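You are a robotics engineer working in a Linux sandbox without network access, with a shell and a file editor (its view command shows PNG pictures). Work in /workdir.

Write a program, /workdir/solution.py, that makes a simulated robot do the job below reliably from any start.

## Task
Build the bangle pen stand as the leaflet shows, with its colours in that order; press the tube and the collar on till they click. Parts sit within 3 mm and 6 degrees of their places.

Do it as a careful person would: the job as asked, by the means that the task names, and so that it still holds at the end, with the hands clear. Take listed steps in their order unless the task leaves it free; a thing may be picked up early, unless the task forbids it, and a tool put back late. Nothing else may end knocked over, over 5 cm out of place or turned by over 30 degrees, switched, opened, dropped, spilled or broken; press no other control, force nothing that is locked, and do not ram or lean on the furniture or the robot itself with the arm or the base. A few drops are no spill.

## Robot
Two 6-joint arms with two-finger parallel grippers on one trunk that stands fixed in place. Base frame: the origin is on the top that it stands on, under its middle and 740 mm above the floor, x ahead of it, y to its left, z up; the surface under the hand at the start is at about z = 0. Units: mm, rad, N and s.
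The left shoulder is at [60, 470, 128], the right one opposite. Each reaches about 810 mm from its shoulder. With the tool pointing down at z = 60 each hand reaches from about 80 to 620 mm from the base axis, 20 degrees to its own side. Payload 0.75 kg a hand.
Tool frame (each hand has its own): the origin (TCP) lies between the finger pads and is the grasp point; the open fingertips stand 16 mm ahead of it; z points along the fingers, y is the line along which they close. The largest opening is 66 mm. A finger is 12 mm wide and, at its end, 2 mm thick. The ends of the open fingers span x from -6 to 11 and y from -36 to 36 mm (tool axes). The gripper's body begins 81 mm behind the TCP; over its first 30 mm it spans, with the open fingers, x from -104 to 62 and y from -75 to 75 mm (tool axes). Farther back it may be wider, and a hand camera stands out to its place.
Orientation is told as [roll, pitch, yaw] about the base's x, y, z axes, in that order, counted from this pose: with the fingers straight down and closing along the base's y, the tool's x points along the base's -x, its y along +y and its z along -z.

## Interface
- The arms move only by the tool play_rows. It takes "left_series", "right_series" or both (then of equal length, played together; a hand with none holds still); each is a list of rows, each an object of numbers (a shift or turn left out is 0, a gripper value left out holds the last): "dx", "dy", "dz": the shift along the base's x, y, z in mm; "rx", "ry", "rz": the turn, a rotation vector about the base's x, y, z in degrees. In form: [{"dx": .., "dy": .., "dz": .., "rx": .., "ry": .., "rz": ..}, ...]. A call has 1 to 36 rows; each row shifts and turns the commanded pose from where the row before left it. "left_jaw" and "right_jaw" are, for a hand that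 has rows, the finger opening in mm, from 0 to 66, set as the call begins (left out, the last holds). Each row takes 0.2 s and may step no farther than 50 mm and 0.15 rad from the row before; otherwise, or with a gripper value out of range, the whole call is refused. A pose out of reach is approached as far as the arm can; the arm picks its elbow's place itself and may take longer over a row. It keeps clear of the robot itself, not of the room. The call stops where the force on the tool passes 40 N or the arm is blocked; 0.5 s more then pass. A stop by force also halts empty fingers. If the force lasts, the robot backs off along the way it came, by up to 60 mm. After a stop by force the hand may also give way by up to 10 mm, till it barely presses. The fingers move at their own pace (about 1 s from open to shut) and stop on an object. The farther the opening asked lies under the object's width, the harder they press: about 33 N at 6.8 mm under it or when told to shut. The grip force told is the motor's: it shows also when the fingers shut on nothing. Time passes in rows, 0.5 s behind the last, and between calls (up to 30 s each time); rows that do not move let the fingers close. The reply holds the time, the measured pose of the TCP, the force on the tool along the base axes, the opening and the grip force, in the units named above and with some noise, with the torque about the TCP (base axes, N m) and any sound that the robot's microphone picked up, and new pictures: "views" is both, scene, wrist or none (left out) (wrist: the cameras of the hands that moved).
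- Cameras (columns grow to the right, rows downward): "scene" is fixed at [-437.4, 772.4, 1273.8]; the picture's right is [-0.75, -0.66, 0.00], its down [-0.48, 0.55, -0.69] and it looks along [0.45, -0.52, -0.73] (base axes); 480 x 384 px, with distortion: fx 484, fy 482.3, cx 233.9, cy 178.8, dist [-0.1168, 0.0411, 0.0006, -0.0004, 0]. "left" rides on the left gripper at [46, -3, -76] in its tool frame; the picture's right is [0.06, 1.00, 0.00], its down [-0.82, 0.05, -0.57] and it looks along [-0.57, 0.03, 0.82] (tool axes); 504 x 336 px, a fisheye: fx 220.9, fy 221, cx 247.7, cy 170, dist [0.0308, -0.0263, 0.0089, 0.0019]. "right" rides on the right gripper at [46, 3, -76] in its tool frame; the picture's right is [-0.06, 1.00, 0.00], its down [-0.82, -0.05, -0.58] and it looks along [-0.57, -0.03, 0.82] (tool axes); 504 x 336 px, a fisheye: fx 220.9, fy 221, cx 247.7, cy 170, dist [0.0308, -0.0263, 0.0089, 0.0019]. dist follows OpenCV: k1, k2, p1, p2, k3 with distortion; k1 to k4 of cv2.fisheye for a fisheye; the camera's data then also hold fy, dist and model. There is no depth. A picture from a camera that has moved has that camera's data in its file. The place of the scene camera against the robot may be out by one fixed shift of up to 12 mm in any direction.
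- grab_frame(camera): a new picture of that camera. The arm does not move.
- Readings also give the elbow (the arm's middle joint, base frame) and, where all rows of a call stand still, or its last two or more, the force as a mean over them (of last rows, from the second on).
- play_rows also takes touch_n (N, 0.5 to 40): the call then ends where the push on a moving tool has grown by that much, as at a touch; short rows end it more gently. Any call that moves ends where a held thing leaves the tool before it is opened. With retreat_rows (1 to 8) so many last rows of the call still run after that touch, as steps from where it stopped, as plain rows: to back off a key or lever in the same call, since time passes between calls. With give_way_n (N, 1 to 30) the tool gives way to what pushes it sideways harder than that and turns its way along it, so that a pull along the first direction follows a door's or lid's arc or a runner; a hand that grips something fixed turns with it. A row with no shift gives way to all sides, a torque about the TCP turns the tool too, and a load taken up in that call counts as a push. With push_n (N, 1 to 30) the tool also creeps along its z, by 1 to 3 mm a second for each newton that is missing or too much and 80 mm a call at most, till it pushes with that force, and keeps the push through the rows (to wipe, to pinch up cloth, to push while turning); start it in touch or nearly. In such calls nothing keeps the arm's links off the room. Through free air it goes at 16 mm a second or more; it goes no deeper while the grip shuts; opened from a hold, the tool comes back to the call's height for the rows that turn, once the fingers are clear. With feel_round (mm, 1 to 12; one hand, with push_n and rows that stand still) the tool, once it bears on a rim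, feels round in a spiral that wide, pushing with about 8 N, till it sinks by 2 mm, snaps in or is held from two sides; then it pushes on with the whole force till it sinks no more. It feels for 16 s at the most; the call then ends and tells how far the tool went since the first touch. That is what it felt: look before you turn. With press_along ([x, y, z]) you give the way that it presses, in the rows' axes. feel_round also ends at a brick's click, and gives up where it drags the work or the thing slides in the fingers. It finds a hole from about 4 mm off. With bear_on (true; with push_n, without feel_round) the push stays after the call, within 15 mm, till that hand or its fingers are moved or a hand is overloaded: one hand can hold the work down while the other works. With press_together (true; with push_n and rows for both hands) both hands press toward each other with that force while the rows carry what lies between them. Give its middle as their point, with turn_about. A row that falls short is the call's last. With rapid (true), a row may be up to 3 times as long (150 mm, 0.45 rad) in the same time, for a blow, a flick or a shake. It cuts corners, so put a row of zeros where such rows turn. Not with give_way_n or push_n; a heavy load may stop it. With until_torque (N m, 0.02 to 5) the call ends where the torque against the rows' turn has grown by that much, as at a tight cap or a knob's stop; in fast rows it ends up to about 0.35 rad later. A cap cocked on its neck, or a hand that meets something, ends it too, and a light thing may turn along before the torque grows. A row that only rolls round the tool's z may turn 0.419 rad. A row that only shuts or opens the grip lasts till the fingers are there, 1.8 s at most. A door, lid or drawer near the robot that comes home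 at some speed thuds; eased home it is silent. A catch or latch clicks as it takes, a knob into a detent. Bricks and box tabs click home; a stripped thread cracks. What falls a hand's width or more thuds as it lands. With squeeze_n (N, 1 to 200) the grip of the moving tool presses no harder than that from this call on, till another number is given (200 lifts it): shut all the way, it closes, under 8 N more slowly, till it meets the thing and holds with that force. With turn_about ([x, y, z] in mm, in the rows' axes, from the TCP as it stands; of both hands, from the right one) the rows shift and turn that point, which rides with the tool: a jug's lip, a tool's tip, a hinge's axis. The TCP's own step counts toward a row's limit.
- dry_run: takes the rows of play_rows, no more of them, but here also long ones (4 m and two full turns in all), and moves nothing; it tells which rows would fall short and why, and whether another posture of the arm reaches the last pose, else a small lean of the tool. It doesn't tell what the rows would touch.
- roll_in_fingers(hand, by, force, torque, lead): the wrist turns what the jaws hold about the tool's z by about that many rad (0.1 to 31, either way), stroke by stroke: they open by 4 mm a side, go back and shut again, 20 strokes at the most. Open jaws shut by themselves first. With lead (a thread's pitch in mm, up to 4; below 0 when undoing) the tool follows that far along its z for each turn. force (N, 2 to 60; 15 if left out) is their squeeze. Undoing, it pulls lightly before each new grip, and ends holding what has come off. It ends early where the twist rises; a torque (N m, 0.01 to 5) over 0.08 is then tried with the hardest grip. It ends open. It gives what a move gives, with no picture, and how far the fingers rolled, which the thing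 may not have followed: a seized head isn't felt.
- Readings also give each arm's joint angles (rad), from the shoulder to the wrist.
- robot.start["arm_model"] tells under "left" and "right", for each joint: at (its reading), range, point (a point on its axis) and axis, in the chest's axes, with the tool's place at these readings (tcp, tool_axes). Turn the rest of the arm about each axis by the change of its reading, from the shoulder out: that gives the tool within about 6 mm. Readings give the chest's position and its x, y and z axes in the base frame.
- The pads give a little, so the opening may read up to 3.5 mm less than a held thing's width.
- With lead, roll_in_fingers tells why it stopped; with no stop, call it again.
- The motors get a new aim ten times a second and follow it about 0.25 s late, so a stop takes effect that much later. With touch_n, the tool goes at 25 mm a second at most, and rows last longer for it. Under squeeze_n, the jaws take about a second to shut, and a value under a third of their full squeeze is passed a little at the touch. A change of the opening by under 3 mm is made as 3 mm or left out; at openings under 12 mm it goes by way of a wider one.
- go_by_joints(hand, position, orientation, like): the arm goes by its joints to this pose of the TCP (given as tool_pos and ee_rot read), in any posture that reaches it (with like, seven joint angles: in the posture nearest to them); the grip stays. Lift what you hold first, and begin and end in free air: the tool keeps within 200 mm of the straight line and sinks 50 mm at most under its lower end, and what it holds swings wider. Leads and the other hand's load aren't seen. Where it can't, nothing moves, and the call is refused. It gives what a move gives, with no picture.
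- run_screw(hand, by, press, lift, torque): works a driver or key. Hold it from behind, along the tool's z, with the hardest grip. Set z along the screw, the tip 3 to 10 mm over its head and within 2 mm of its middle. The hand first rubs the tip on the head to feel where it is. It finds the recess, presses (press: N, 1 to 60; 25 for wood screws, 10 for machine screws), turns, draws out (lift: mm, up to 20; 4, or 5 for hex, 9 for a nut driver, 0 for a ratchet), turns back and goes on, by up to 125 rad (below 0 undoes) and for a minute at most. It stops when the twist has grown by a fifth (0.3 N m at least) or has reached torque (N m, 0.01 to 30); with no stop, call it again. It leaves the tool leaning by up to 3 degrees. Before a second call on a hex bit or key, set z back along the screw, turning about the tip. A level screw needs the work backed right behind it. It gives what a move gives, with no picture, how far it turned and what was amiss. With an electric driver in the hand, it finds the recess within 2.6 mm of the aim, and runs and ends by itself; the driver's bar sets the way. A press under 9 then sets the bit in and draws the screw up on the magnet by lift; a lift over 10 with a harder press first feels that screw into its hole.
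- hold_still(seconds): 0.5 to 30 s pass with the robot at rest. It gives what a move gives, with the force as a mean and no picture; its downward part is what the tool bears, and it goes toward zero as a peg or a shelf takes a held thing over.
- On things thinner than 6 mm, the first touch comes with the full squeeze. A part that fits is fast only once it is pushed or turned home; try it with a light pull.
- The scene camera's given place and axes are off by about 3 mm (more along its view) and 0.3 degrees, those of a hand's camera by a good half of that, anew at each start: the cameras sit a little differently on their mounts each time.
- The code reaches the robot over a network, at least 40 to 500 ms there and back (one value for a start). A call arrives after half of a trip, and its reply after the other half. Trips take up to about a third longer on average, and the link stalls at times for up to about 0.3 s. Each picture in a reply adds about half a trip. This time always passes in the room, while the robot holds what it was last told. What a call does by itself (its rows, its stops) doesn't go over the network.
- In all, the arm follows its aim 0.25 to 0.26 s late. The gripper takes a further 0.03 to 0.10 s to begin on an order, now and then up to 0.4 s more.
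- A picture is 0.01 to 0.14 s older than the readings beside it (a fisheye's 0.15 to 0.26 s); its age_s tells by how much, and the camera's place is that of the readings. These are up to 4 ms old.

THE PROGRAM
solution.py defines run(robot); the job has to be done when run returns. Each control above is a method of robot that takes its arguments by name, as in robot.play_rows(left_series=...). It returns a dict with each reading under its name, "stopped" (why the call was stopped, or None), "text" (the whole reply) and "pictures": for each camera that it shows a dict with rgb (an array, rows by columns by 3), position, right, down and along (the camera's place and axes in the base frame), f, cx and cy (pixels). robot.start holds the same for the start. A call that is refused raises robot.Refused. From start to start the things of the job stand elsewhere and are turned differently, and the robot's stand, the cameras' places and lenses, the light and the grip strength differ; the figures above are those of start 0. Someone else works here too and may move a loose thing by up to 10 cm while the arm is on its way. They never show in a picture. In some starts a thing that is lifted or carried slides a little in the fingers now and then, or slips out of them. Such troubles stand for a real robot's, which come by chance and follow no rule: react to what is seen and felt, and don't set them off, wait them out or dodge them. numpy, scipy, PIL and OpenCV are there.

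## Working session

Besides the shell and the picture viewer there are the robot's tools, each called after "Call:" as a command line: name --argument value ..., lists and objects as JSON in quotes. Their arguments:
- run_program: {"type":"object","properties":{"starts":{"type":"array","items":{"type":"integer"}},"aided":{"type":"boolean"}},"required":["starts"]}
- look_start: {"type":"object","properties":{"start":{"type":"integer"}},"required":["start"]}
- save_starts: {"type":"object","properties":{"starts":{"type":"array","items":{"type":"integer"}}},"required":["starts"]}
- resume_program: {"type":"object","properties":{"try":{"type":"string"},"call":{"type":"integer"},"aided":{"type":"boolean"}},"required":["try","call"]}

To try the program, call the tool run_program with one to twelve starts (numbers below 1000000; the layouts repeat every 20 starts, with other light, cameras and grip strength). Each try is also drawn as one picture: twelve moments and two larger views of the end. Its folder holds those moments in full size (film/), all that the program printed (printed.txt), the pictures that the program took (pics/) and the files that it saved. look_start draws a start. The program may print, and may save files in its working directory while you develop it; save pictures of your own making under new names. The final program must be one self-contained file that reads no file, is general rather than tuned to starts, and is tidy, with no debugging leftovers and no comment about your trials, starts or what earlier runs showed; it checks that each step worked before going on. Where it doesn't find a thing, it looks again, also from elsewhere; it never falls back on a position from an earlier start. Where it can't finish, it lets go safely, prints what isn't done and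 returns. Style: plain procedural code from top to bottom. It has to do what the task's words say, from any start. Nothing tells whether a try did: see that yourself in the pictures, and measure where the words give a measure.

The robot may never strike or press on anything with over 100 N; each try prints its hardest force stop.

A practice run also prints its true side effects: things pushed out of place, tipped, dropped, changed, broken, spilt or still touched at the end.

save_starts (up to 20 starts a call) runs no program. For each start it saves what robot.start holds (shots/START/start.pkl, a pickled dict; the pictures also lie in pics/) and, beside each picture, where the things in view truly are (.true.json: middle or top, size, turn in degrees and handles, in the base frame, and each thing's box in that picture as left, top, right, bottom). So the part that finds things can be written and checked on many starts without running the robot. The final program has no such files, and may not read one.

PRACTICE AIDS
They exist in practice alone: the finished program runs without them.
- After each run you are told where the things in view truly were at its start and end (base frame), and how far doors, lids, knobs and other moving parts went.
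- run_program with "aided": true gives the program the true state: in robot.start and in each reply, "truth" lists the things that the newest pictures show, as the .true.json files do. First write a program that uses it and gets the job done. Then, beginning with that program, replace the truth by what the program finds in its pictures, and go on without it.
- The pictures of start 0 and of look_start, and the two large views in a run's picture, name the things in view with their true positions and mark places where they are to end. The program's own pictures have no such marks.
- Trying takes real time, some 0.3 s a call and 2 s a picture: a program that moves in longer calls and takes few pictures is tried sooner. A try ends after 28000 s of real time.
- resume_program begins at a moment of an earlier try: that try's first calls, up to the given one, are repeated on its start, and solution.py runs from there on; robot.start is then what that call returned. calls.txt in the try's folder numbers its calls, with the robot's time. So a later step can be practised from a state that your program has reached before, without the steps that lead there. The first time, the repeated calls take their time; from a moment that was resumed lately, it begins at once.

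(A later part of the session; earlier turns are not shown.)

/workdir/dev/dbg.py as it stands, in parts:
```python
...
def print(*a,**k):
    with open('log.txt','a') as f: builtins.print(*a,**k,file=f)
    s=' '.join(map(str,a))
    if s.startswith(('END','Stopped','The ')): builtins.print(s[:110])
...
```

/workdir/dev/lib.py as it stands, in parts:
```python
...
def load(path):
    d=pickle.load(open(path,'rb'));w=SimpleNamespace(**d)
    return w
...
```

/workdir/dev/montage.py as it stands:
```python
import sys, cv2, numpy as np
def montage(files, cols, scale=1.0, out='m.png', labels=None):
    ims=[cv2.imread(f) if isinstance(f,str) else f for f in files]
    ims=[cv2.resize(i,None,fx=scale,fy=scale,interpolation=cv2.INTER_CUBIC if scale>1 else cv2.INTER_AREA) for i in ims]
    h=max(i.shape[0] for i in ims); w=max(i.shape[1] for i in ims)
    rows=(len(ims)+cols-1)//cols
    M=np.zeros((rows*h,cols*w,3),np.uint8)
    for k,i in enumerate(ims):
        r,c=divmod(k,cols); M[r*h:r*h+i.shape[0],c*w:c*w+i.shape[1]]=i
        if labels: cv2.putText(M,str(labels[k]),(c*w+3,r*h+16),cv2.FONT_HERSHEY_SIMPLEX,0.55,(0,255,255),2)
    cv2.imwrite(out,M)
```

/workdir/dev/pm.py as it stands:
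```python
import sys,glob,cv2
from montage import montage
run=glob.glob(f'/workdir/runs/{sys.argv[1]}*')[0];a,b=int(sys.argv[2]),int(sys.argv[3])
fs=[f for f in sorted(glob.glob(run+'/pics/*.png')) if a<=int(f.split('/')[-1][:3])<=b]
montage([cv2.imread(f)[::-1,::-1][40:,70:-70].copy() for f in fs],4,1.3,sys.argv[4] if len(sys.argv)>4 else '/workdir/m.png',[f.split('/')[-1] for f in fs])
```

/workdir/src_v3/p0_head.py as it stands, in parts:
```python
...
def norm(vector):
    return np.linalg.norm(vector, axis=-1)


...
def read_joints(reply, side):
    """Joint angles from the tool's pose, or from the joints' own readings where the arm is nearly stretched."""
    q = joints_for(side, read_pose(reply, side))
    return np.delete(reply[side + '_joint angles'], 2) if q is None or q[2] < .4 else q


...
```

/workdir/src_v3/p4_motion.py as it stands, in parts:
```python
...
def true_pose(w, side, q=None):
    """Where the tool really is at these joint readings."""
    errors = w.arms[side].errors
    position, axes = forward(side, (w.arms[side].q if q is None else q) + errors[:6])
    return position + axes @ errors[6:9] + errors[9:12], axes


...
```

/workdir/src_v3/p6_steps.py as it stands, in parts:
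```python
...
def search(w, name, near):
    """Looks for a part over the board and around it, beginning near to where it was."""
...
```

View /workdir/runs/042_start226/film.png

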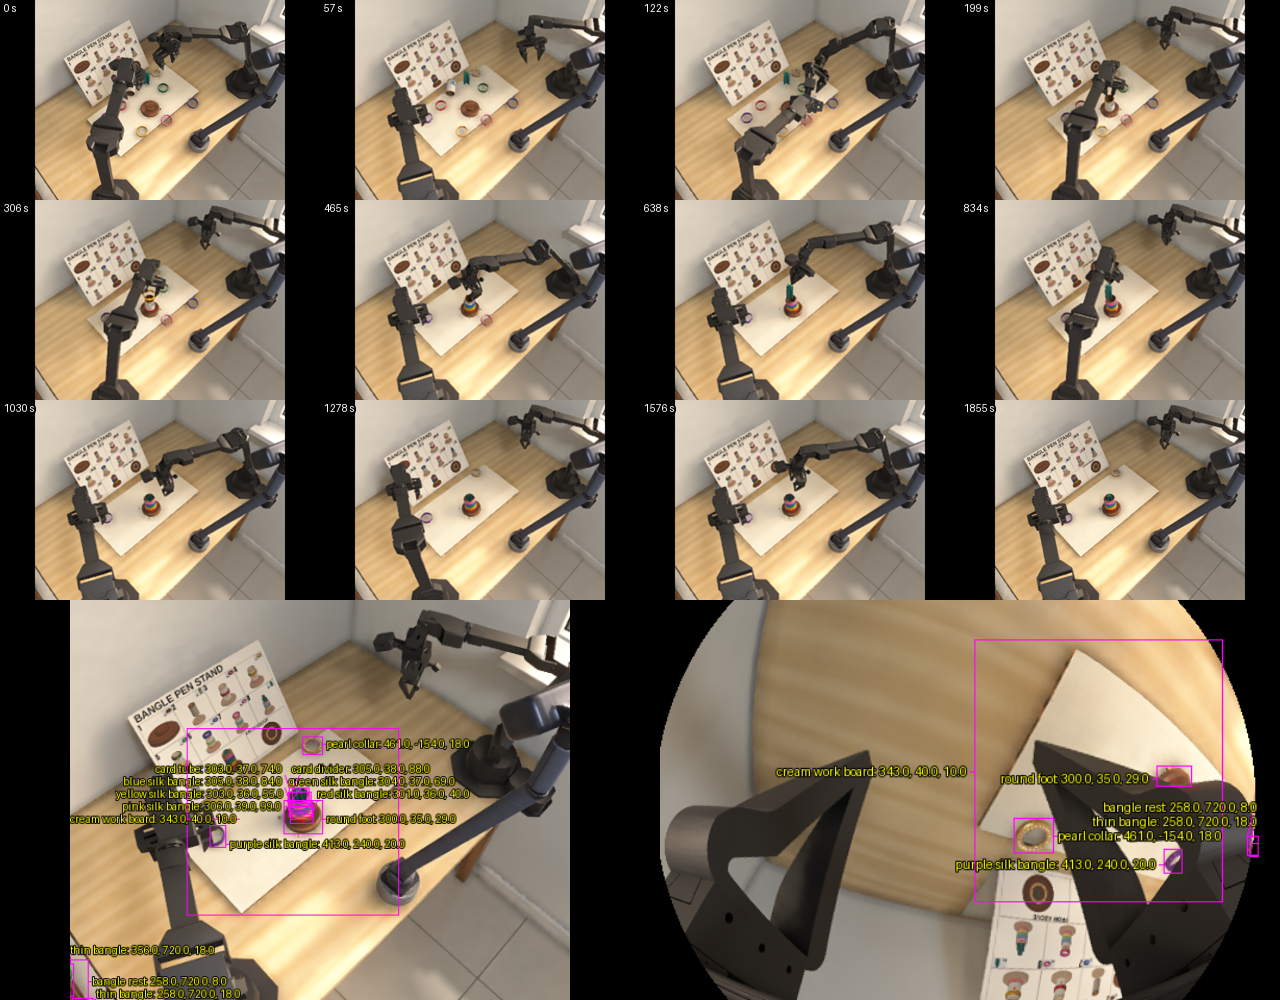

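Call:
run_program --starts '[226,228,225]' --aided true

```text
start 226: the program ran to its end; ended at 642 s after 358 calls; force stops 0; side effects: none; picture: runs/043_start226/film.png
truly, at the start (base frame, mm): red silk bangle middle [423.0, 139.0, 20.0], turned 129.0 degrees; yellow silk bangle middle [231.0, 161.0, 20.0], turned -13.0 degrees; green silk bangle middle [353.0, -105.0, 20.0], turned -90.0 degrees; blue silk bangle middle [173.0, -151.0, 13.0], turned -25.0 degrees; pink silk bangle middle [194.0, 26.0, 17.0], turned -38.0 degrees; card divider middle [447.0, -68.0, 58.0], turned 87.0 degrees; card tube middle [468.0, 30.0, 37.0], turned 150.0 degrees; pearl collar middle [461.0, -154.0, 18.0], turned 104.0 degrees; round foot middle [303.0, 40.0, 25.0], turned -90.0 degrees; cream work board middle [343.0, 40.0, 10.0], turned -90.0 degrees; purple silk bangle middle [413.0, 240.0, 20.0], turned -90.0 degrees; pen stand leaflet middle [630.0, 43.0, 133.0], turned -89.0 degrees
truly, at the end (base frame, mm): red silk bangle middle [303.0, 40.0, 36.0], turned 110.0 degrees; yellow silk bangle middle [303.0, 41.0, 51.0], turned -31.0 degrees; green silk bangle middle [304.0, 42.0, 66.0], turned -83.0 degrees; blue silk bangle middle [303.0, 41.0, 81.0], turned -44.0 degrees; pink silk bangle middle [303.0, 41.0, 96.0], turned -2.0 degrees; card divider middle [303.0, 40.0, 84.0], turned 90.0 degrees; card tube middle [303.0, 41.0, 70.0], turned 175.0 degrees; pearl collar middle [303.0, 41.0, 110.0], turned 169.0 degrees; purple silk bangle middle [413.0, 240.0, 20.0], turned -90.0 degrees; round foot middle [303.0, 41.0, 25.0], turned -88.0 degrees; cream work board middle [343.0, 40.0, 10.0], turned -90.0 degrees; thin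 bangle middle [258.0, 720.0, 18.0], turned -90.0 degrees; thin bangle middle [356.0, 720.0, 18.0], turned -90.0 degrees; bangle rest middle [258.0, 720.0, 8.0], turned -90.0 degrees
The pen stand is built.
END calls 358 t 642.0 built 9 MB 299 cpu 50

start 228: the program ran to its end; ended at 717 s after 347 calls; force stops 0; side effects: none; picture: runs/043_start228/film.png
truly, at the start (base frame, mm): red silk bangle middle [285.0, 227.0, 20.0], turned -171.0 degrees; yellow silk bangle middle [117.0, -67.0, 8.0], turned -80.0 degrees; green silk bangle middle [288.0, -69.0, 20.0], turned -6.0 degrees; blue silk bangle middle [136.0, 24.0, 15.0], turned -116.0 degrees; pink silk bangle middle [153.0, -232.0, 15.0], turned -178.0 degrees; card divider middle [373.0, 53.0, 58.0], turned -145.0 degrees; card tube middle [327.0, 137.0, 37.0], turned 141.0 degrees; pearl collar middle [268.0, -173.0, 18.0], turned 144.0 degrees; round foot middle [253.0, 40.0, 25.0], turned -90.0 degrees; cream work board middle [293.0, 40.0, 10.0], turned -90.0 degrees; purple silk bangle middle [363.0, 240.0, 20.0], turned -90.0 degrees; pen stand leaflet middle [564.0, 67.0, 133.0], turned -92.0 degrees
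truly, at the end (base frame, mm): red silk bangle middle [251.0, 41.0, 36.0], turned 158.0 degrees; yellow silk bangle middle [251.0, 41.0, 51.0], turned -110.0 degrees; green silk bangle middle [252.0, 40.0, 66.0], turned -118.0 degrees; blue silk bangle middle [251.0, 41.0, 81.0], turned -162.0 degrees; pink silk bangle middle [252.0, 41.0, 96.0], turned 24.0 degrees; card divider middle [252.0, 40.0, 84.0], turned 179.0 degrees; card tube middle [252.0, 41.0, 70.0], turned -171.0 degrees; pearl collar middle [252.0, 41.0, 110.0], turned 153.0 degrees; purple silk bangle middle [363.0, 240.0, 20.0], turned -90.0 degrees; round foot middle [252.0, 41.0, 25.0], turned -90.0 degrees; cream work board middle [293.0, 40.0, 10.0], turned -90.0 degrees; pen stand leaflet middle [564.0, 67.0, 133.0], turned -92.0 degrees; thin bangle middle [306.0, 720.0, 18.0], turned -90.0 degrees; bangle rest middle [208.0, 720.0, 8.0], turned -90.0 degrees
The pen stand is built.
END calls 347 t 717.2 built 9 MB 299 cpu 34

start 225: the program ran to its end; ended at 669 s after 360 calls; force stops 0; side effects: none; picture: runs/043_start225/film.png
truly, at the start (base frame, mm): red silk bangle middle [252.0, 158.0, 20.0], turned -15.0 degrees; yellow silk bangle middle [131.0, -29.0, 14.0], turned 29.0 degrees; green silk bangle middle [275.0, -136.0, 20.0], turned -109.0 degrees; blue silk bangle middle [154.0, 136.0, 20.0], turned 10.0 degrees; pink silk bangle middle [125.0, -172.0, 14.0], turned -100.0 degrees; card divider middle [430.0, 161.0, 58.0], turned 177.0 degrees; card tube middle [414.0, -12.0, 37.0], turned -160.0 degrees; pearl collar middle [403.0, -179.0, 18.0], turned 35.0 degrees; round foot middle [253.0, -10.0, 25.0], turned -90.0 degrees; cream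 work board middle [293.0, -10.0, 10.0], turned -90.0 degrees; pen stand leaflet middle [573.0, -105.0, 133.0], turned -89.0 degrees; purple silk bangle middle [363.0, 190.0, 20.0], turned -90.0 degrees
truly, at the end (base frame, mm): red silk bangle middle [253.0, -11.0, 36.0], turned -26.0 degrees; yellow silk bangle middle [253.0, -11.0, 51.0], turned -26.0 degrees; green silk bangle middle [253.0, -11.0, 66.0], turned -99.0 degrees; blue silk bangle middle [252.0, -10.0, 81.0], turned 9.0 degrees; pink silk bangle middle [253.0, -11.0, 96.0], turned -130.0 degrees; card divider middle [254.0, -10.0, 84.0], turned 90.0 degrees; card tube middle [253.0, -10.0, 70.0], turned -63.0 degrees; pearl collar middle [253.0, -10.0, 110.0], turned 55.0 degrees; purple silk bangle middle [363.0, 190.0, 20.0], turned -90.0 degrees; thin bangle middle [306.0, 670.0, 18.0], turned -90.0 degrees; thin bangle middle [208.0, 670.0, 18.0], turned -90.0 degrees; bangle rest middle [208.0, 670.0, 8.0], turned -90.0 degrees; pen stand leaflet middle [573.0, -105.0, 133.0], turned -89.0 degrees; round foot middle [253.0, -10.0, 25.0], turned -91.0 degrees; cream work board middle [293.0, -10.0, 10.0], turned -90.0 degrees; thin bangle middle [110.0, 670.0, 18.0], turned -90.0 degrees
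The pen stand is built.
END calls 360 t 668.8 built 9 MB 299 cpu 39
```

```bash
cd /workdir/dev; python pm.py 042_start226 329 378; python pm.py 042_start228 111 153 /workdir/m2.png; cat ../runs/042_start226/pics/345_right.json | cut -c1-900
```

```text
{"position": [302.4, -39.8, 284.5], "right": [-0.9976, 0.0664, 0.0196], "down": [0.0584, 0.6532, 0.7549], "along": [0.0373, 0.7542, -0.6556], "f": 220.9, "cx": 247.7, "cy": 170.0, "fy": 221.0, "dist": [0.0308, -0.0263, 0.0089, 0.0019], "model": "fisheye", "age_s": 0.223}
```

View /workdir/m.png

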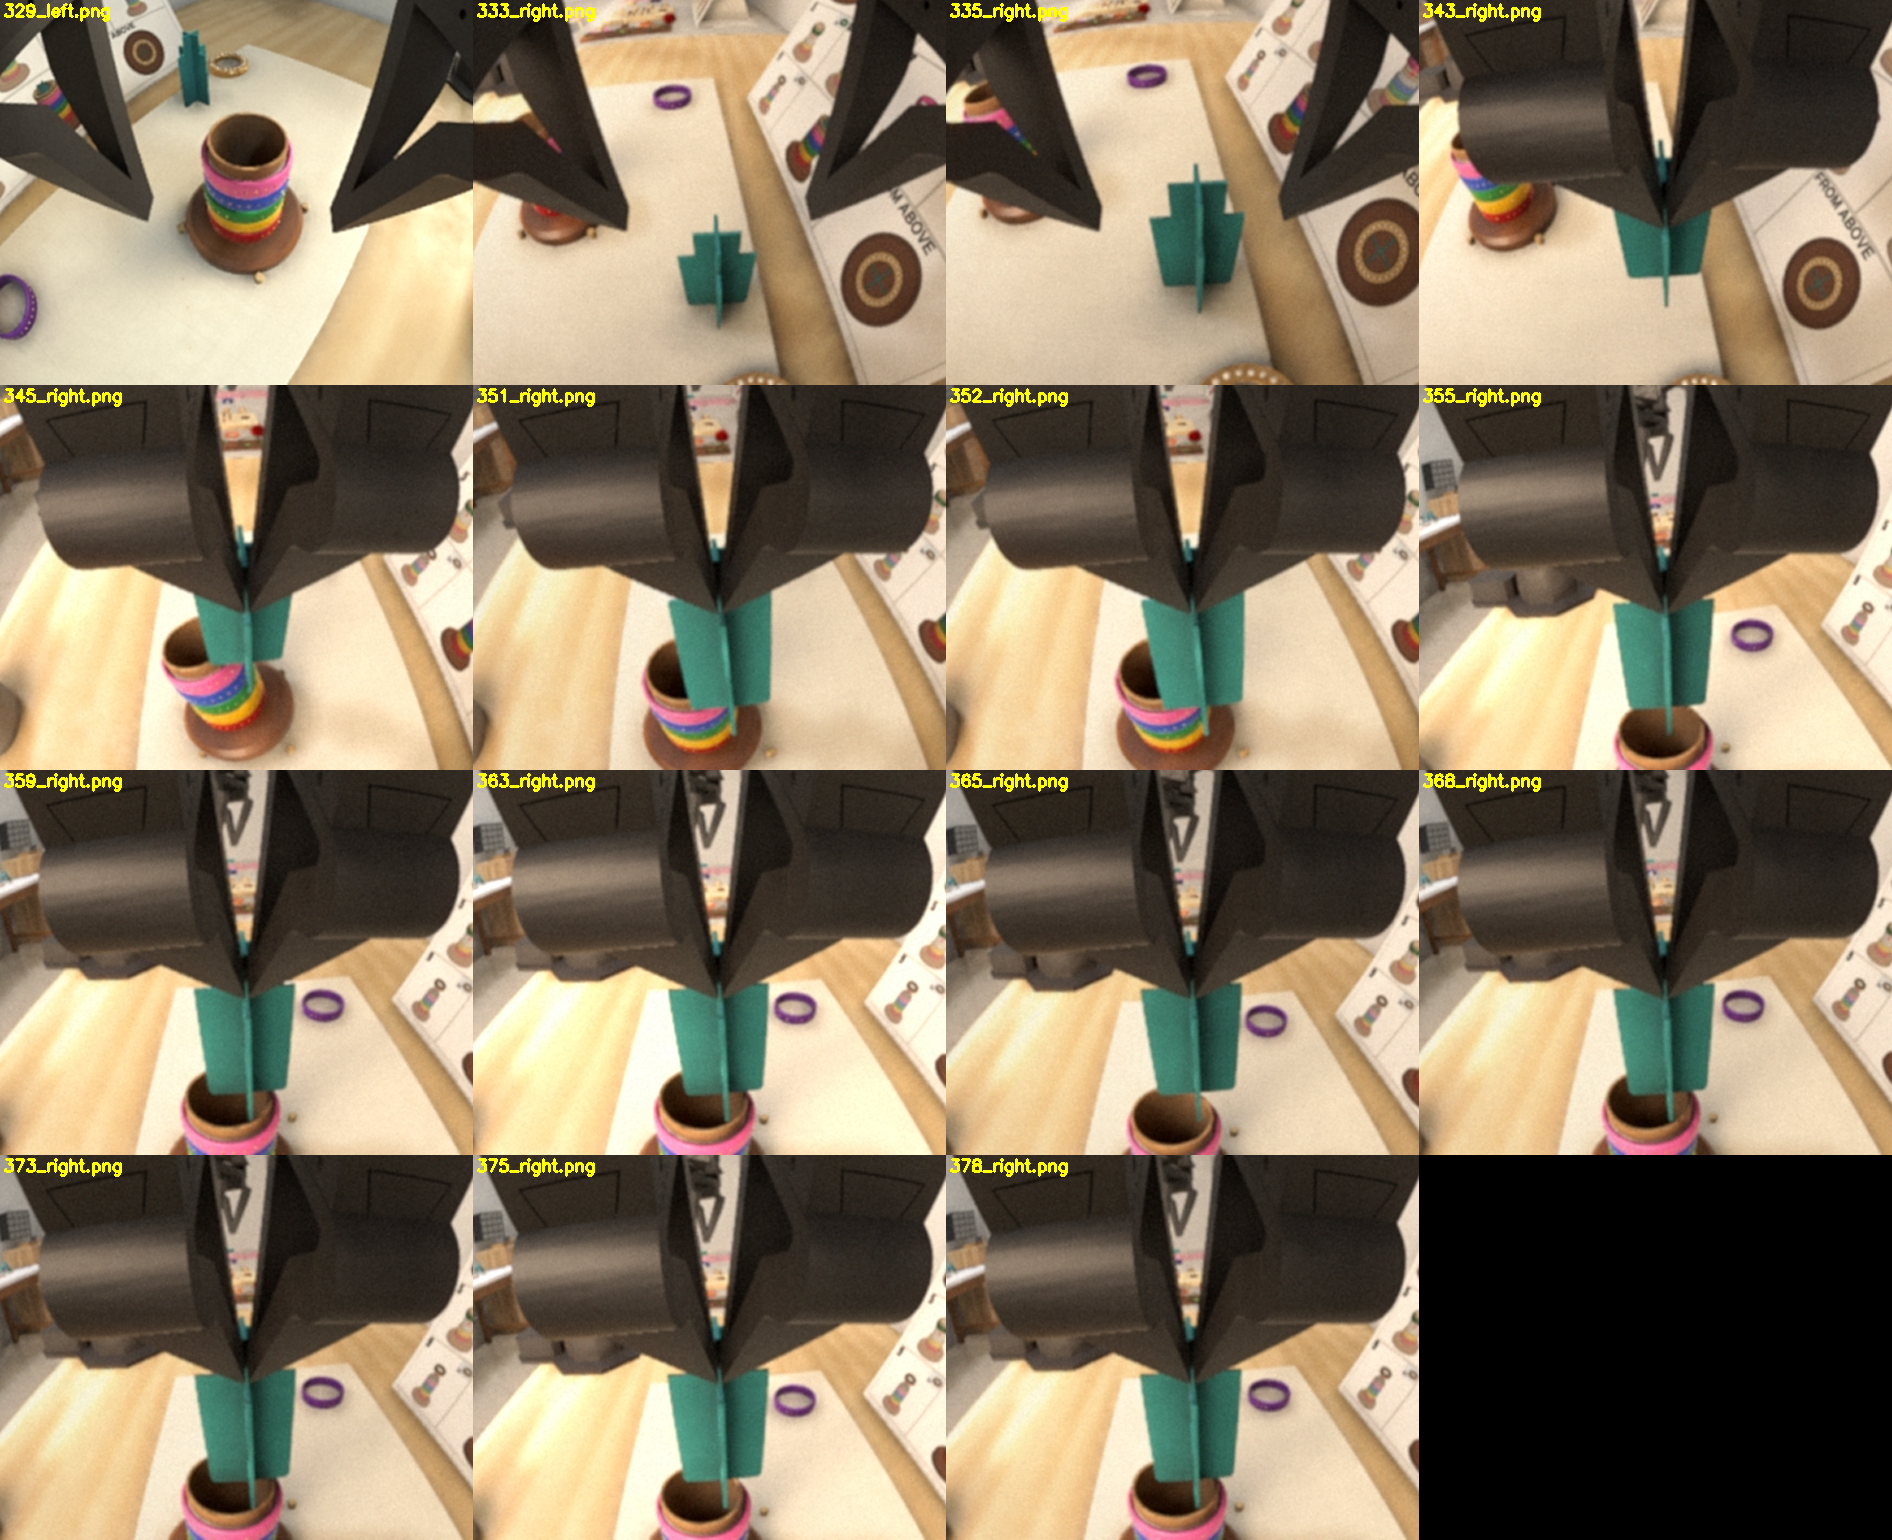

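View /workdir/m2.png

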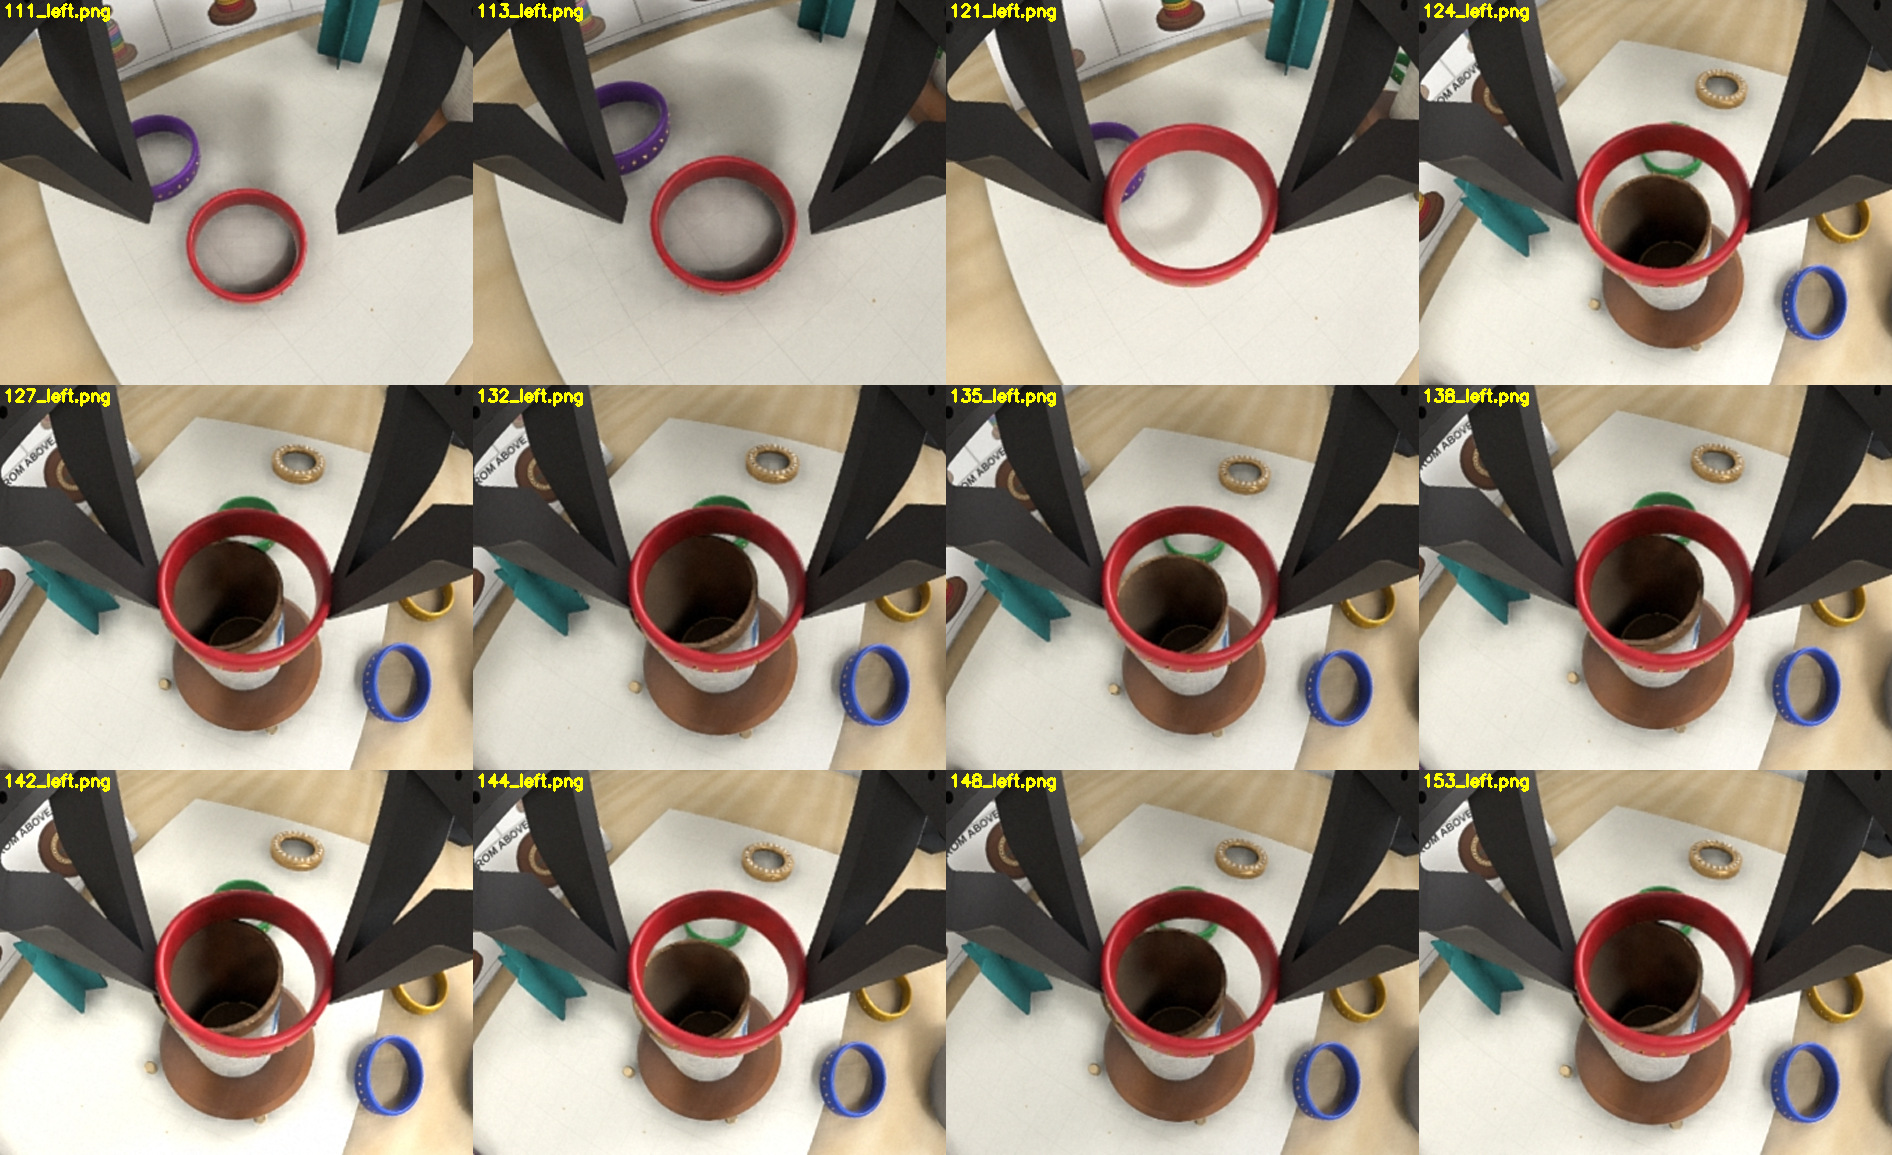

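```bash
cd /workdir/dev; python pm.py 042_start228 71 91; python - <<'E'
import cv2,glob
from montage import montage
fs=['088_right','091_left','111_left','121_left','124_left','229_left']
montage([cv2.imread(f'/workdir/runs/042_start228/pics/{f}.png')[::-1,::-1].copy() for f in fs],3,1.15,'/workdir/m.png',fs)
E
sed -n 76,106p ../runs/042_start228/calls.txt | tr '\n' ';'; grep -n -A12 "checkpoint red" ../runs/043_start228/log.txt | cut -c1-200 | head -3; grep -n -B14 "checkpoint red" ../runs/043_start228/log.txt | cut -c1-220
```

```text
76 212.8 s play_rows;77 214.3 s play_rows;78 216.3 s play_rows;79 217.9 s play_rows;80 219.5 s play_rows;81 225.7 s play_rows;82 227.9 s play_rows;83 228.2 s dry_run;84 232.2 s play_rows;85 233.2 s play_rows;86 235.5 s play_rows;87 236.5 s play_rows;88 238.5 s play_rows;89 239.9 s play_rows;90 241.2 s play_rows;91 242.4 s play_rows;92 245.0 s play_rows;93 247.2 s play_rows;94 248.2 s play_rows;95 252.6 s play_rows;96 253.6 s play_rows;97 255.3 s play_rows;98 257.3 s play_rows;99 258.2 s play_rows;100 260.0 s play_rows;101 261.2 s play_rows;102 262.4 s play_rows;103 263.8 s play_rows;104 264.7 s play_rows;105 266.7 s play_rows;106 267.7 s play_rows;31:== checkpoint red call 80 t 222.1
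32-  reach left red lean 0
33-  [83] refit red ('[284.5 229.9  19. ] ax[ 0.1  0.1 57.3]', array([ 0.5, -0.1, -0.5]), 0.86, 0.99) ([285.0, 227.0, 20.0], 0, -171.0, [12.0, 27.0])
17-   [52] glide -2.5 [-0.3  1.  -2.5]
18-  [53] held r tube [ 3.1  0.5 37.7] ax[  0.1  -0.7 -57.3] m0.92 v0.79 | rel [-0.9  0.  87.6] ax[-0.4 -1.3 57.3] w 47.5 ([252.0, 40.0, 88.0], 1, -174.0, [45.0, 130.0])
19-   axis [-0.4 -0.1]
20-   [58] glide 1.1 [ 0.8 -0.2  1.1]
21-  [59] held r tube [ 2.8  0.5 38. ] ax[  0.4  -0.8 -57.3] m0.90 v0.79 | rel [-0.3 -1.4 70.9] ax[-0.3 -1.5 57.3] w 47.5 ([253.0, 39.0, 71.0], 2, -173.0, [28.0, 114.0])
22-   [60] glide -6.7 [ 0.8 -0.5 -6.7]
23-   [61] glide 1.3 [ 1.1 -0.1  1.3]
24-   axis [0. 0.]
25-  [66] inplace tube True [ 1.2  2.1 68.5] [-0.7  0.3 -6.8] m0.75 v0.99 ([253.0, 40.0, 71.0], 0, -172.0, [29.0, 113.0]) ([253.0, 40.0, 25.0], 0, -90.0, [12.0, 38.0])
26-== checkpoint press_tube call 66 t 194.7
27-   axis [0.4 0.2]
28-   [77] glide 1.5 [ 0.6 -0.5  1.5]
29-   !![78] heard: snap
30-   press 8 [78] tcp [253.3  43.  111.5] lag [ 1.6 -2.4  2.9] F [0.2, 0.7, 11.3] w 21.3 0.0
31:== checkpoint red call 80 t 222.1
```

View /workdir/m.png

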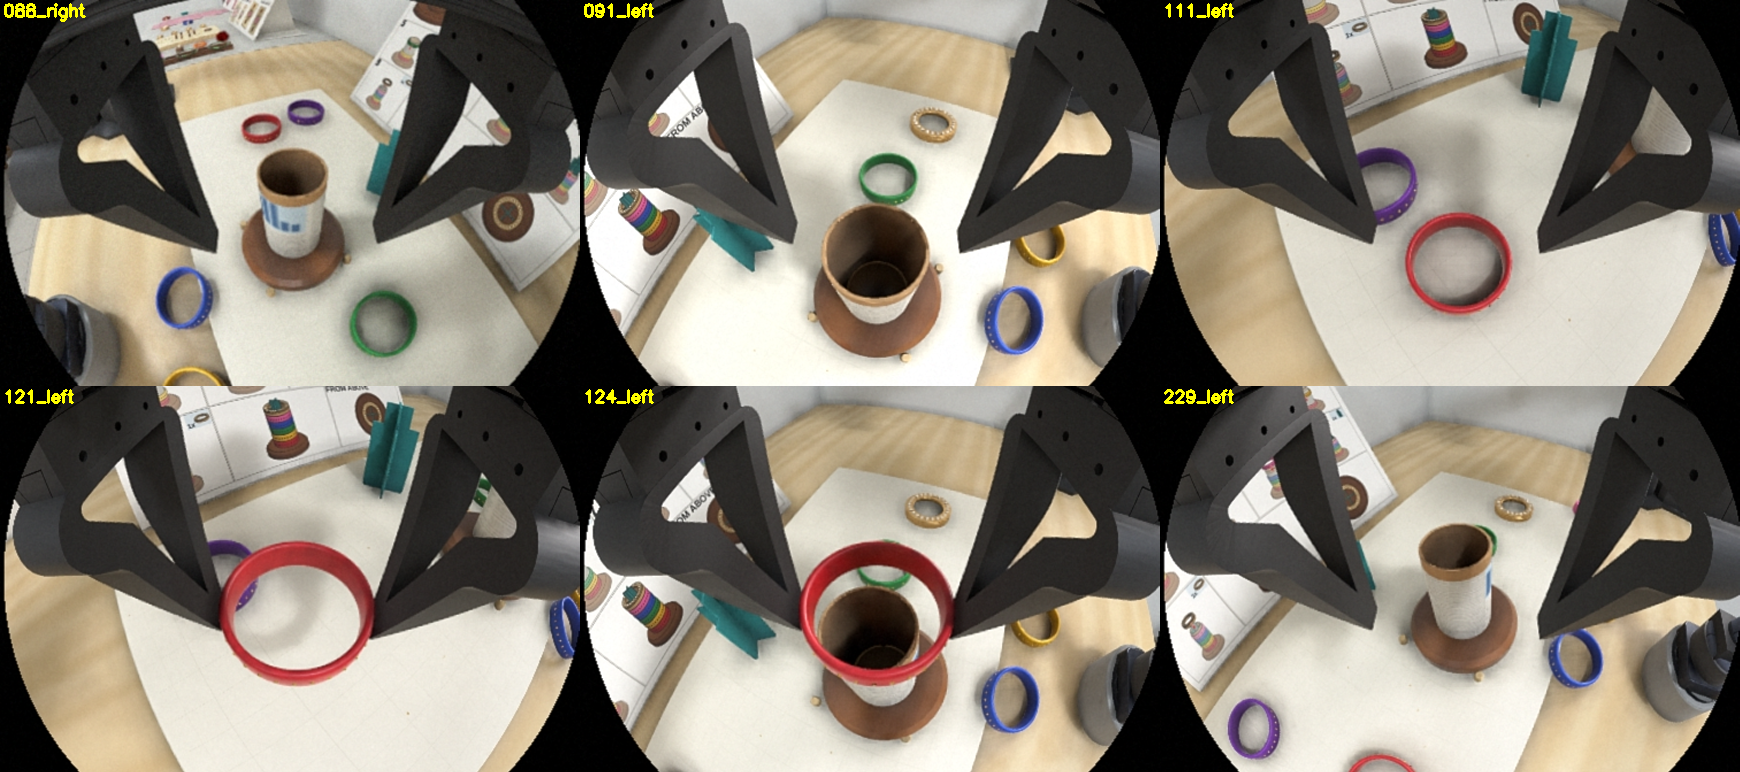

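```bash
cd /workdir; cat > solution.py <<'E'
def run(robot):
    s=robot.start
    print([(t['name'],t['centre'],t['tilt'],t['yaw']) for t in s.get('truth') or [] if 'foot' in t['name'] or 'tube' in t['name']],s['left_tool_pos'],s['left_width'],s['left_wrist_force'])
E
sed -n 64,80p runs/042_start228/calls.txt | tr '\n' ';'
```

```text
64 189.5 s play_rows;65 190.5 s play_rows;66 194.7 s play_rows;67 198.8 s play_rows;68 199.8 s play_rows;69 202.5 s play_rows;70 203.9 s play_rows;71 206.0 s play_rows;72 207.4 s play_rows;73 208.8 s play_rows;74 210.2 s play_rows;75 211.6 s play_rows;76 212.8 s play_rows;77 214.3 s play_rows;78 216.3 s play_rows;79 217.9 s play_rows;80 219.5 s play_rows;
```

Call:
resume_program --try "042_start228" --call 82 --aided true

```text
start 228: the program ran to its end; ended at 228 s after 0 calls; force stops 0; side effects: none; picture: runs/044_start228/film.png
truly, at the start (base frame, mm): red silk bangle middle [285.0, 227.0, 20.0], turned -171.0 degrees; yellow silk bangle middle [117.0, -67.0, 8.0], turned -80.0 degrees; green silk bangle middle [288.0, -69.0, 20.0], turned -6.0 degrees; blue silk bangle middle [136.0, 24.0, 15.0], turned -116.0 degrees; pink silk bangle middle [153.0, -232.0, 15.0], turned -178.0 degrees; card divider middle [373.0, 53.0, 58.0], turned -145.0 degrees; card tube middle [327.0, 137.0, 37.0], turned 141.0 degrees; pearl collar middle [268.0, -173.0, 18.0], turned 144.0 degrees; round foot middle [253.0, 40.0, 25.0], turned -90.0 degrees; cream work board middle [293.0, 40.0, 10.0], turned -90.0 degrees; purple silk bangle middle [363.0, 240.0, 20.0], turned -90.0 degrees; pen stand leaflet middle [564.0, 67.0, 133.0], turned -92.0 degrees
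truly, at the end (base frame, mm): red silk bangle middle [285.0, 227.0, 20.0], turned -171.0 degrees; yellow silk bangle middle [117.0, -67.0, 8.0], turned -80.0 degrees; green silk bangle middle [288.0, -69.0, 20.0], turned -7.0 degrees; blue silk bangle middle [135.0, 24.0, 15.0], turned -116.0 degrees; pink silk bangle middle [153.0, -232.0, 15.0], turned -178.0 degrees; card divider middle [373.0, 53.0, 58.0], turned -145.0 degrees; card tube middle [252.0, 40.0, 75.0], turned 170.0 degrees; pearl collar middle [268.0, -173.0, 18.0], turned 144.0 degrees; round foot middle [248.0, 40.0, 30.0], turned -88.0 degrees; cream work board middle [293.0, 40.0, 10.0], turned -90.0 degrees; purple silk bangle middle [363.0, 240.0, 20.0], turned -90.0 degrees; pen stand leaflet middle [564.0, 67.0, 133.0], turned -92.0 degrees
[('card tube', [252.0, 40.0, 75.0], 6, 170.0), ('round foot', [248.0, 40.0, 30.0], 6, -88.0)] [251.1, 43.8, 164.0] 5.1 [1.1, -1.6, -3.4]
```

Call:
resume_program --try "042_start228" --call 81 --aided true

```text
start 228: the program ran to its end; ended at 226 s after 0 calls; force stops 0; side effects: ps tube is still touched; picture: runs/045_start228/film.png
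truly, at the start (base frame, mm): red silk bangle middle [285.0, 227.0, 20.0], turned -171.0 degrees; yellow silk bangle middle [117.0, -67.0, 8.0], turned -80.0 degrees; green silk bangle middle [288.0, -69.0, 20.0], turned -6.0 degrees; blue silk bangle middle [136.0, 24.0, 15.0], turned -116.0 degrees; pink silk bangle middle [153.0, -232.0, 15.0], turned -178.0 degrees; card divider middle [373.0, 53.0, 58.0], turned -145.0 degrees; card tube middle [327.0, 137.0, 37.0], turned 141.0 degrees; pearl collar middle [268.0, -173.0, 18.0], turned 144.0 degrees; round foot middle [253.0, 40.0, 25.0], turned -90.0 degrees; cream work board middle [293.0, 40.0, 10.0], turned -90.0 degrees; purple silk bangle middle [363.0, 240.0, 20.0], turned -90.0 degrees; pen stand leaflet middle [564.0, 67.0, 133.0], turned -92.0 degrees
truly, at the end (base frame, mm): red silk bangle middle [285.0, 227.0, 20.0], turned -171.0 degrees; yellow silk bangle middle [117.0, -67.0, 8.0], turned -80.0 degrees; green silk bangle middle [288.0, -69.0, 20.0], turned -7.0 degrees; blue silk bangle middle [135.0, 24.0, 15.0], turned -116.0 degrees; pink silk bangle middle [153.0, -232.0, 15.0], turned -178.0 degrees; card divider middle [373.0, 53.0, 58.0], turned -145.0 degrees; card tube middle [252.0, 45.0, 72.0], turned 169.0 degrees; pearl collar middle [268.0, -173.0, 18.0], turned 144.0 degrees; round foot middle [253.0, 43.0, 27.0], turned -90.0 degrees; cream work board middle [293.0, 40.0, 10.0], turned -90.0 degrees; purple silk bangle middle [363.0, 240.0, 20.0], turned -90.0 degrees; pen stand leaflet middle [564.0, 67.0, 133.0], turned -92.0 degrees
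[('card tube', [252.0, 45.0, 72.0], 3, 169.0), ('round foot', [253.0, 43.0, 27.0], 2, -90.0)] [248.3, 47.5, 99.3] 1.7 [2.5, -5.5, 14.9]
```

```bash
cd /workdir/dev; cat > s42.py <<'E'
from lib import *
for d in sorted(sum((glob.glob(f'/workdir/runs/{a}*/log.pkl') for a in sys.argv[1:]),[])):
    w=load(d);L=open(d[:-3]+'txt').read()
    import re
    m=re.search(r'checkpoint press_tube call (\d+)',L);e=re.search(r'checkpoint red call (\d+)',L)
    if not m: continue
    print(d.split('/')[-2]);t0=None
    for n,k,kw,r in w.log:
        if int(e[1])-4<=n<=int(e[1]) and k=='play_rows':
            s='right' if 'right_series' in kw else 'left';P=true_pose(w,s,read_joints(r,s))
            T={t['name'][-4:]:(t['centre'],t['tilt']) for t in r.get('truth') or [] if 'tube' in t['name'] or 'foot' in t['name']}
            print(' ',n,len(kw[s+'_series']),'%.1f'%(r['clock']-(t0 or r['clock'])),P[0]+16*P[1][:,2],r[s+'_width'],r[s+'_wrist_force'],T)
        if 'clock' in r: t0=r['clock']
E
python s42.py 043 040_start168
```

```text
040_start168
  87 4 1.5 [252.7   41.74  95.89] 22.0 [4.4, -9.5, 4.4] {'tube': ([252.0, 40.0, 71.0], 2), 'foot': ([253.0, 39.0, 25.0], 0)}
  88 5 1.7 [252.89  41.73  95.19] 22.0 [-0.5, 2.5, 8.4] {'tube': ([252.0, 40.0, 71.0], 2), 'foot': ([253.0, 39.0, 25.0], 0)}
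  89 4 1.5 [253.46  41.4   94.81] 21.7 [2.6, -3.8, 11.9] {'tube': ([252.0, 40.0, 71.0], 2), 'foot': ([253.0, 40.0, 25.0], 0)}
  90 3 6.0 [250.35  44.9   84.78] 6.1 [0.2, -0.7, 4.0] {'tube': ([250.0, 41.0, 71.0], 2), 'foot': ([251.0, 40.0, 26.0], 2)}
  91 5 1.7 [251.17  42.84 142.69] 6.5 [0.9, -1.9, -3.3] {'tube': ([251.0, 40.0, 70.0], 0), 'foot': ([251.0, 40.0, 25.0], 0)}
043_start225
  72 3 1.3 [256.8   -6.08  98.94] 22.4 [1.3, 1.4, 3.1] {'tube': ([253.0, -10.0, 71.0], 0), 'foot': ([253.0, -10.0, 25.0], 0)}
  73 2 1.0 [257.02  -5.91  94.74] 22.1 [2.1, 6.9, 8.2] {'tube': ([254.0, -10.0, 71.0], 0), 'foot': ([253.0, -10.0, 25.0], 0)}
  74 4 1.5 [256.33  -5.79  93.04] 21.8 [2.6, 3.9, 13.3] {'tube': ([253.0, -10.0, 70.0], 0), 'foot': ([253.0, -10.0, 25.0], 0)}
  75 3 1.5 [254.51  -9.88  83.22] 5.3 [0.3, 1.1, 3.0] {'tube': ([253.0, -10.0, 70.0], 0), 'foot': ([253.0, -10.0, 25.0], 0)}
  76 5 1.6 [255.4   -6.98 144.46] 5.3 [-0.1, -0.6, -4.6] {'tube': ([253.0, -10.0, 70.0], 0), 'foot': ([253.0, -10.0, 25.0], 0)}
043_start226
  80 8 2.2 [310.97  37.81  94.49] 21.2 [-2.5, 2.9, 5.7] {'tube': ([303.0, 41.0, 71.0], 1), 'foot': ([303.0, 41.0, 25.0], 0)}
  81 5 1.6 [310.81  39.12  94.28] 21.2 [6.5, -11.9, 3.5] {'tube': ([303.0, 42.0, 71.0], 1), 'foot': ([303.0, 41.0, 25.0], 0)}
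  82 7 1.9 [309.83  38.78  93.02] 20.9 [-2.4, 2.7, 12.7] {'tube': ([303.0, 42.0, 70.0], 0), 'foot': ([303.0, 41.0, 25.0], 0)}
  83 3 1.6 [308.73  41.21  83.34] 6.1 [-0.3, -1.0, 3.7] {'tube': ([303.0, 42.0, 70.0], 0), 'foot': ([303.0, 41.0, 25.0], 0)}
  84 5 1.5 [312.08  42.   143.08] 6.1 [1.0, -1.2, -4.0] {'tube': ([303.0, 41.0, 70.0], 0), 'foot': ([303.0, 41.0, 25.0], 0)}
043_start228
  76 3 1.4 [252.92  42.07  97.76] 21.9 [0.5, -1.1, 4.6] {'tube': ([253.0, 41.0, 71.0], 1), 'foot': ([253.0, 40.0, 25.0], 0)}
  77 2 1.2 [253.31  41.92  95.75] 21.5 [2.0, -3.3, 10.4] {'tube': ([253.0, 41.0, 71.0], 1), 'foot': ([253.0, 40.0, 25.0], 0)}
  78 4 1.6 [252.86  42.7   94.75] 21.3 [0.2, 0.7, 11.3] {'tube': ([252.0, 41.0, 70.0], 1), 'foot': ([253.0, 41.0, 25.0], 0)}
  79 3 1.8 [251.72  46.34  86.21] 4.8 [-1.2, 2.3, 3.9] {'tube': ([252.0, 41.0, 71.0], 1), 'foot': ([253.0, 41.0, 26.0], 1)}
  80 5 1.9 [253.91  42.91 144.26] 6.3 [2.9, -4.9, -2.1] {'tube': ([253.0, 41.0, 70.0], 0), 'foot': ([253.0, 41.0, 25.0], 0)}
```

```bash
cd /workdir/dev; cat > s43.py <<'E'
# moments at which the stand is tipped, or loose parts are touched
from lib import *
import re
for d in sorted(sum((glob.glob(f'/workdir/runs/{a}*/log.pkl') for a in sys.argv[1:]),[])):
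    w=load(d);L=open(d[:-3]+'txt').read()
    ck=[(int(n),t) for t,n in re.findall(r'checkpoint (\w+) call (\d+)',L)]
    out=[];last=None
    for n,k,kw,r in w.log:
        f=[t for t in r.get('truth') or [] if 'foot' in t['name']]
        if not f: continue
        f=f[0];c=np.array(f['centre'])
        if f['tilt']>=2 or (last is not None and norm(c-last)>2.9):
            tag=[t for m,t in ck if m<n];s='right' if 'right_series' in kw else 'left'
            out.append(f"{n}:{tag[-1] if tag else ''} t{f['tilt']} d{norm(c-last):.0f} r{len(kw[s+'_series'])}{'J' if s+'_jaw' in kw else ''}")
        last=c
    if out: print(d.split('/')[-2],*out,sep=' | ')
E
python s43.py 027 028 029 033 039 040 043
```

```text
027_start123 | 291:put_divider t2 d2 r3J
040_start168 | 90:press_tube t2 d2 r3J
040_start179 | 88:press_tube t2 d2 r3J
```

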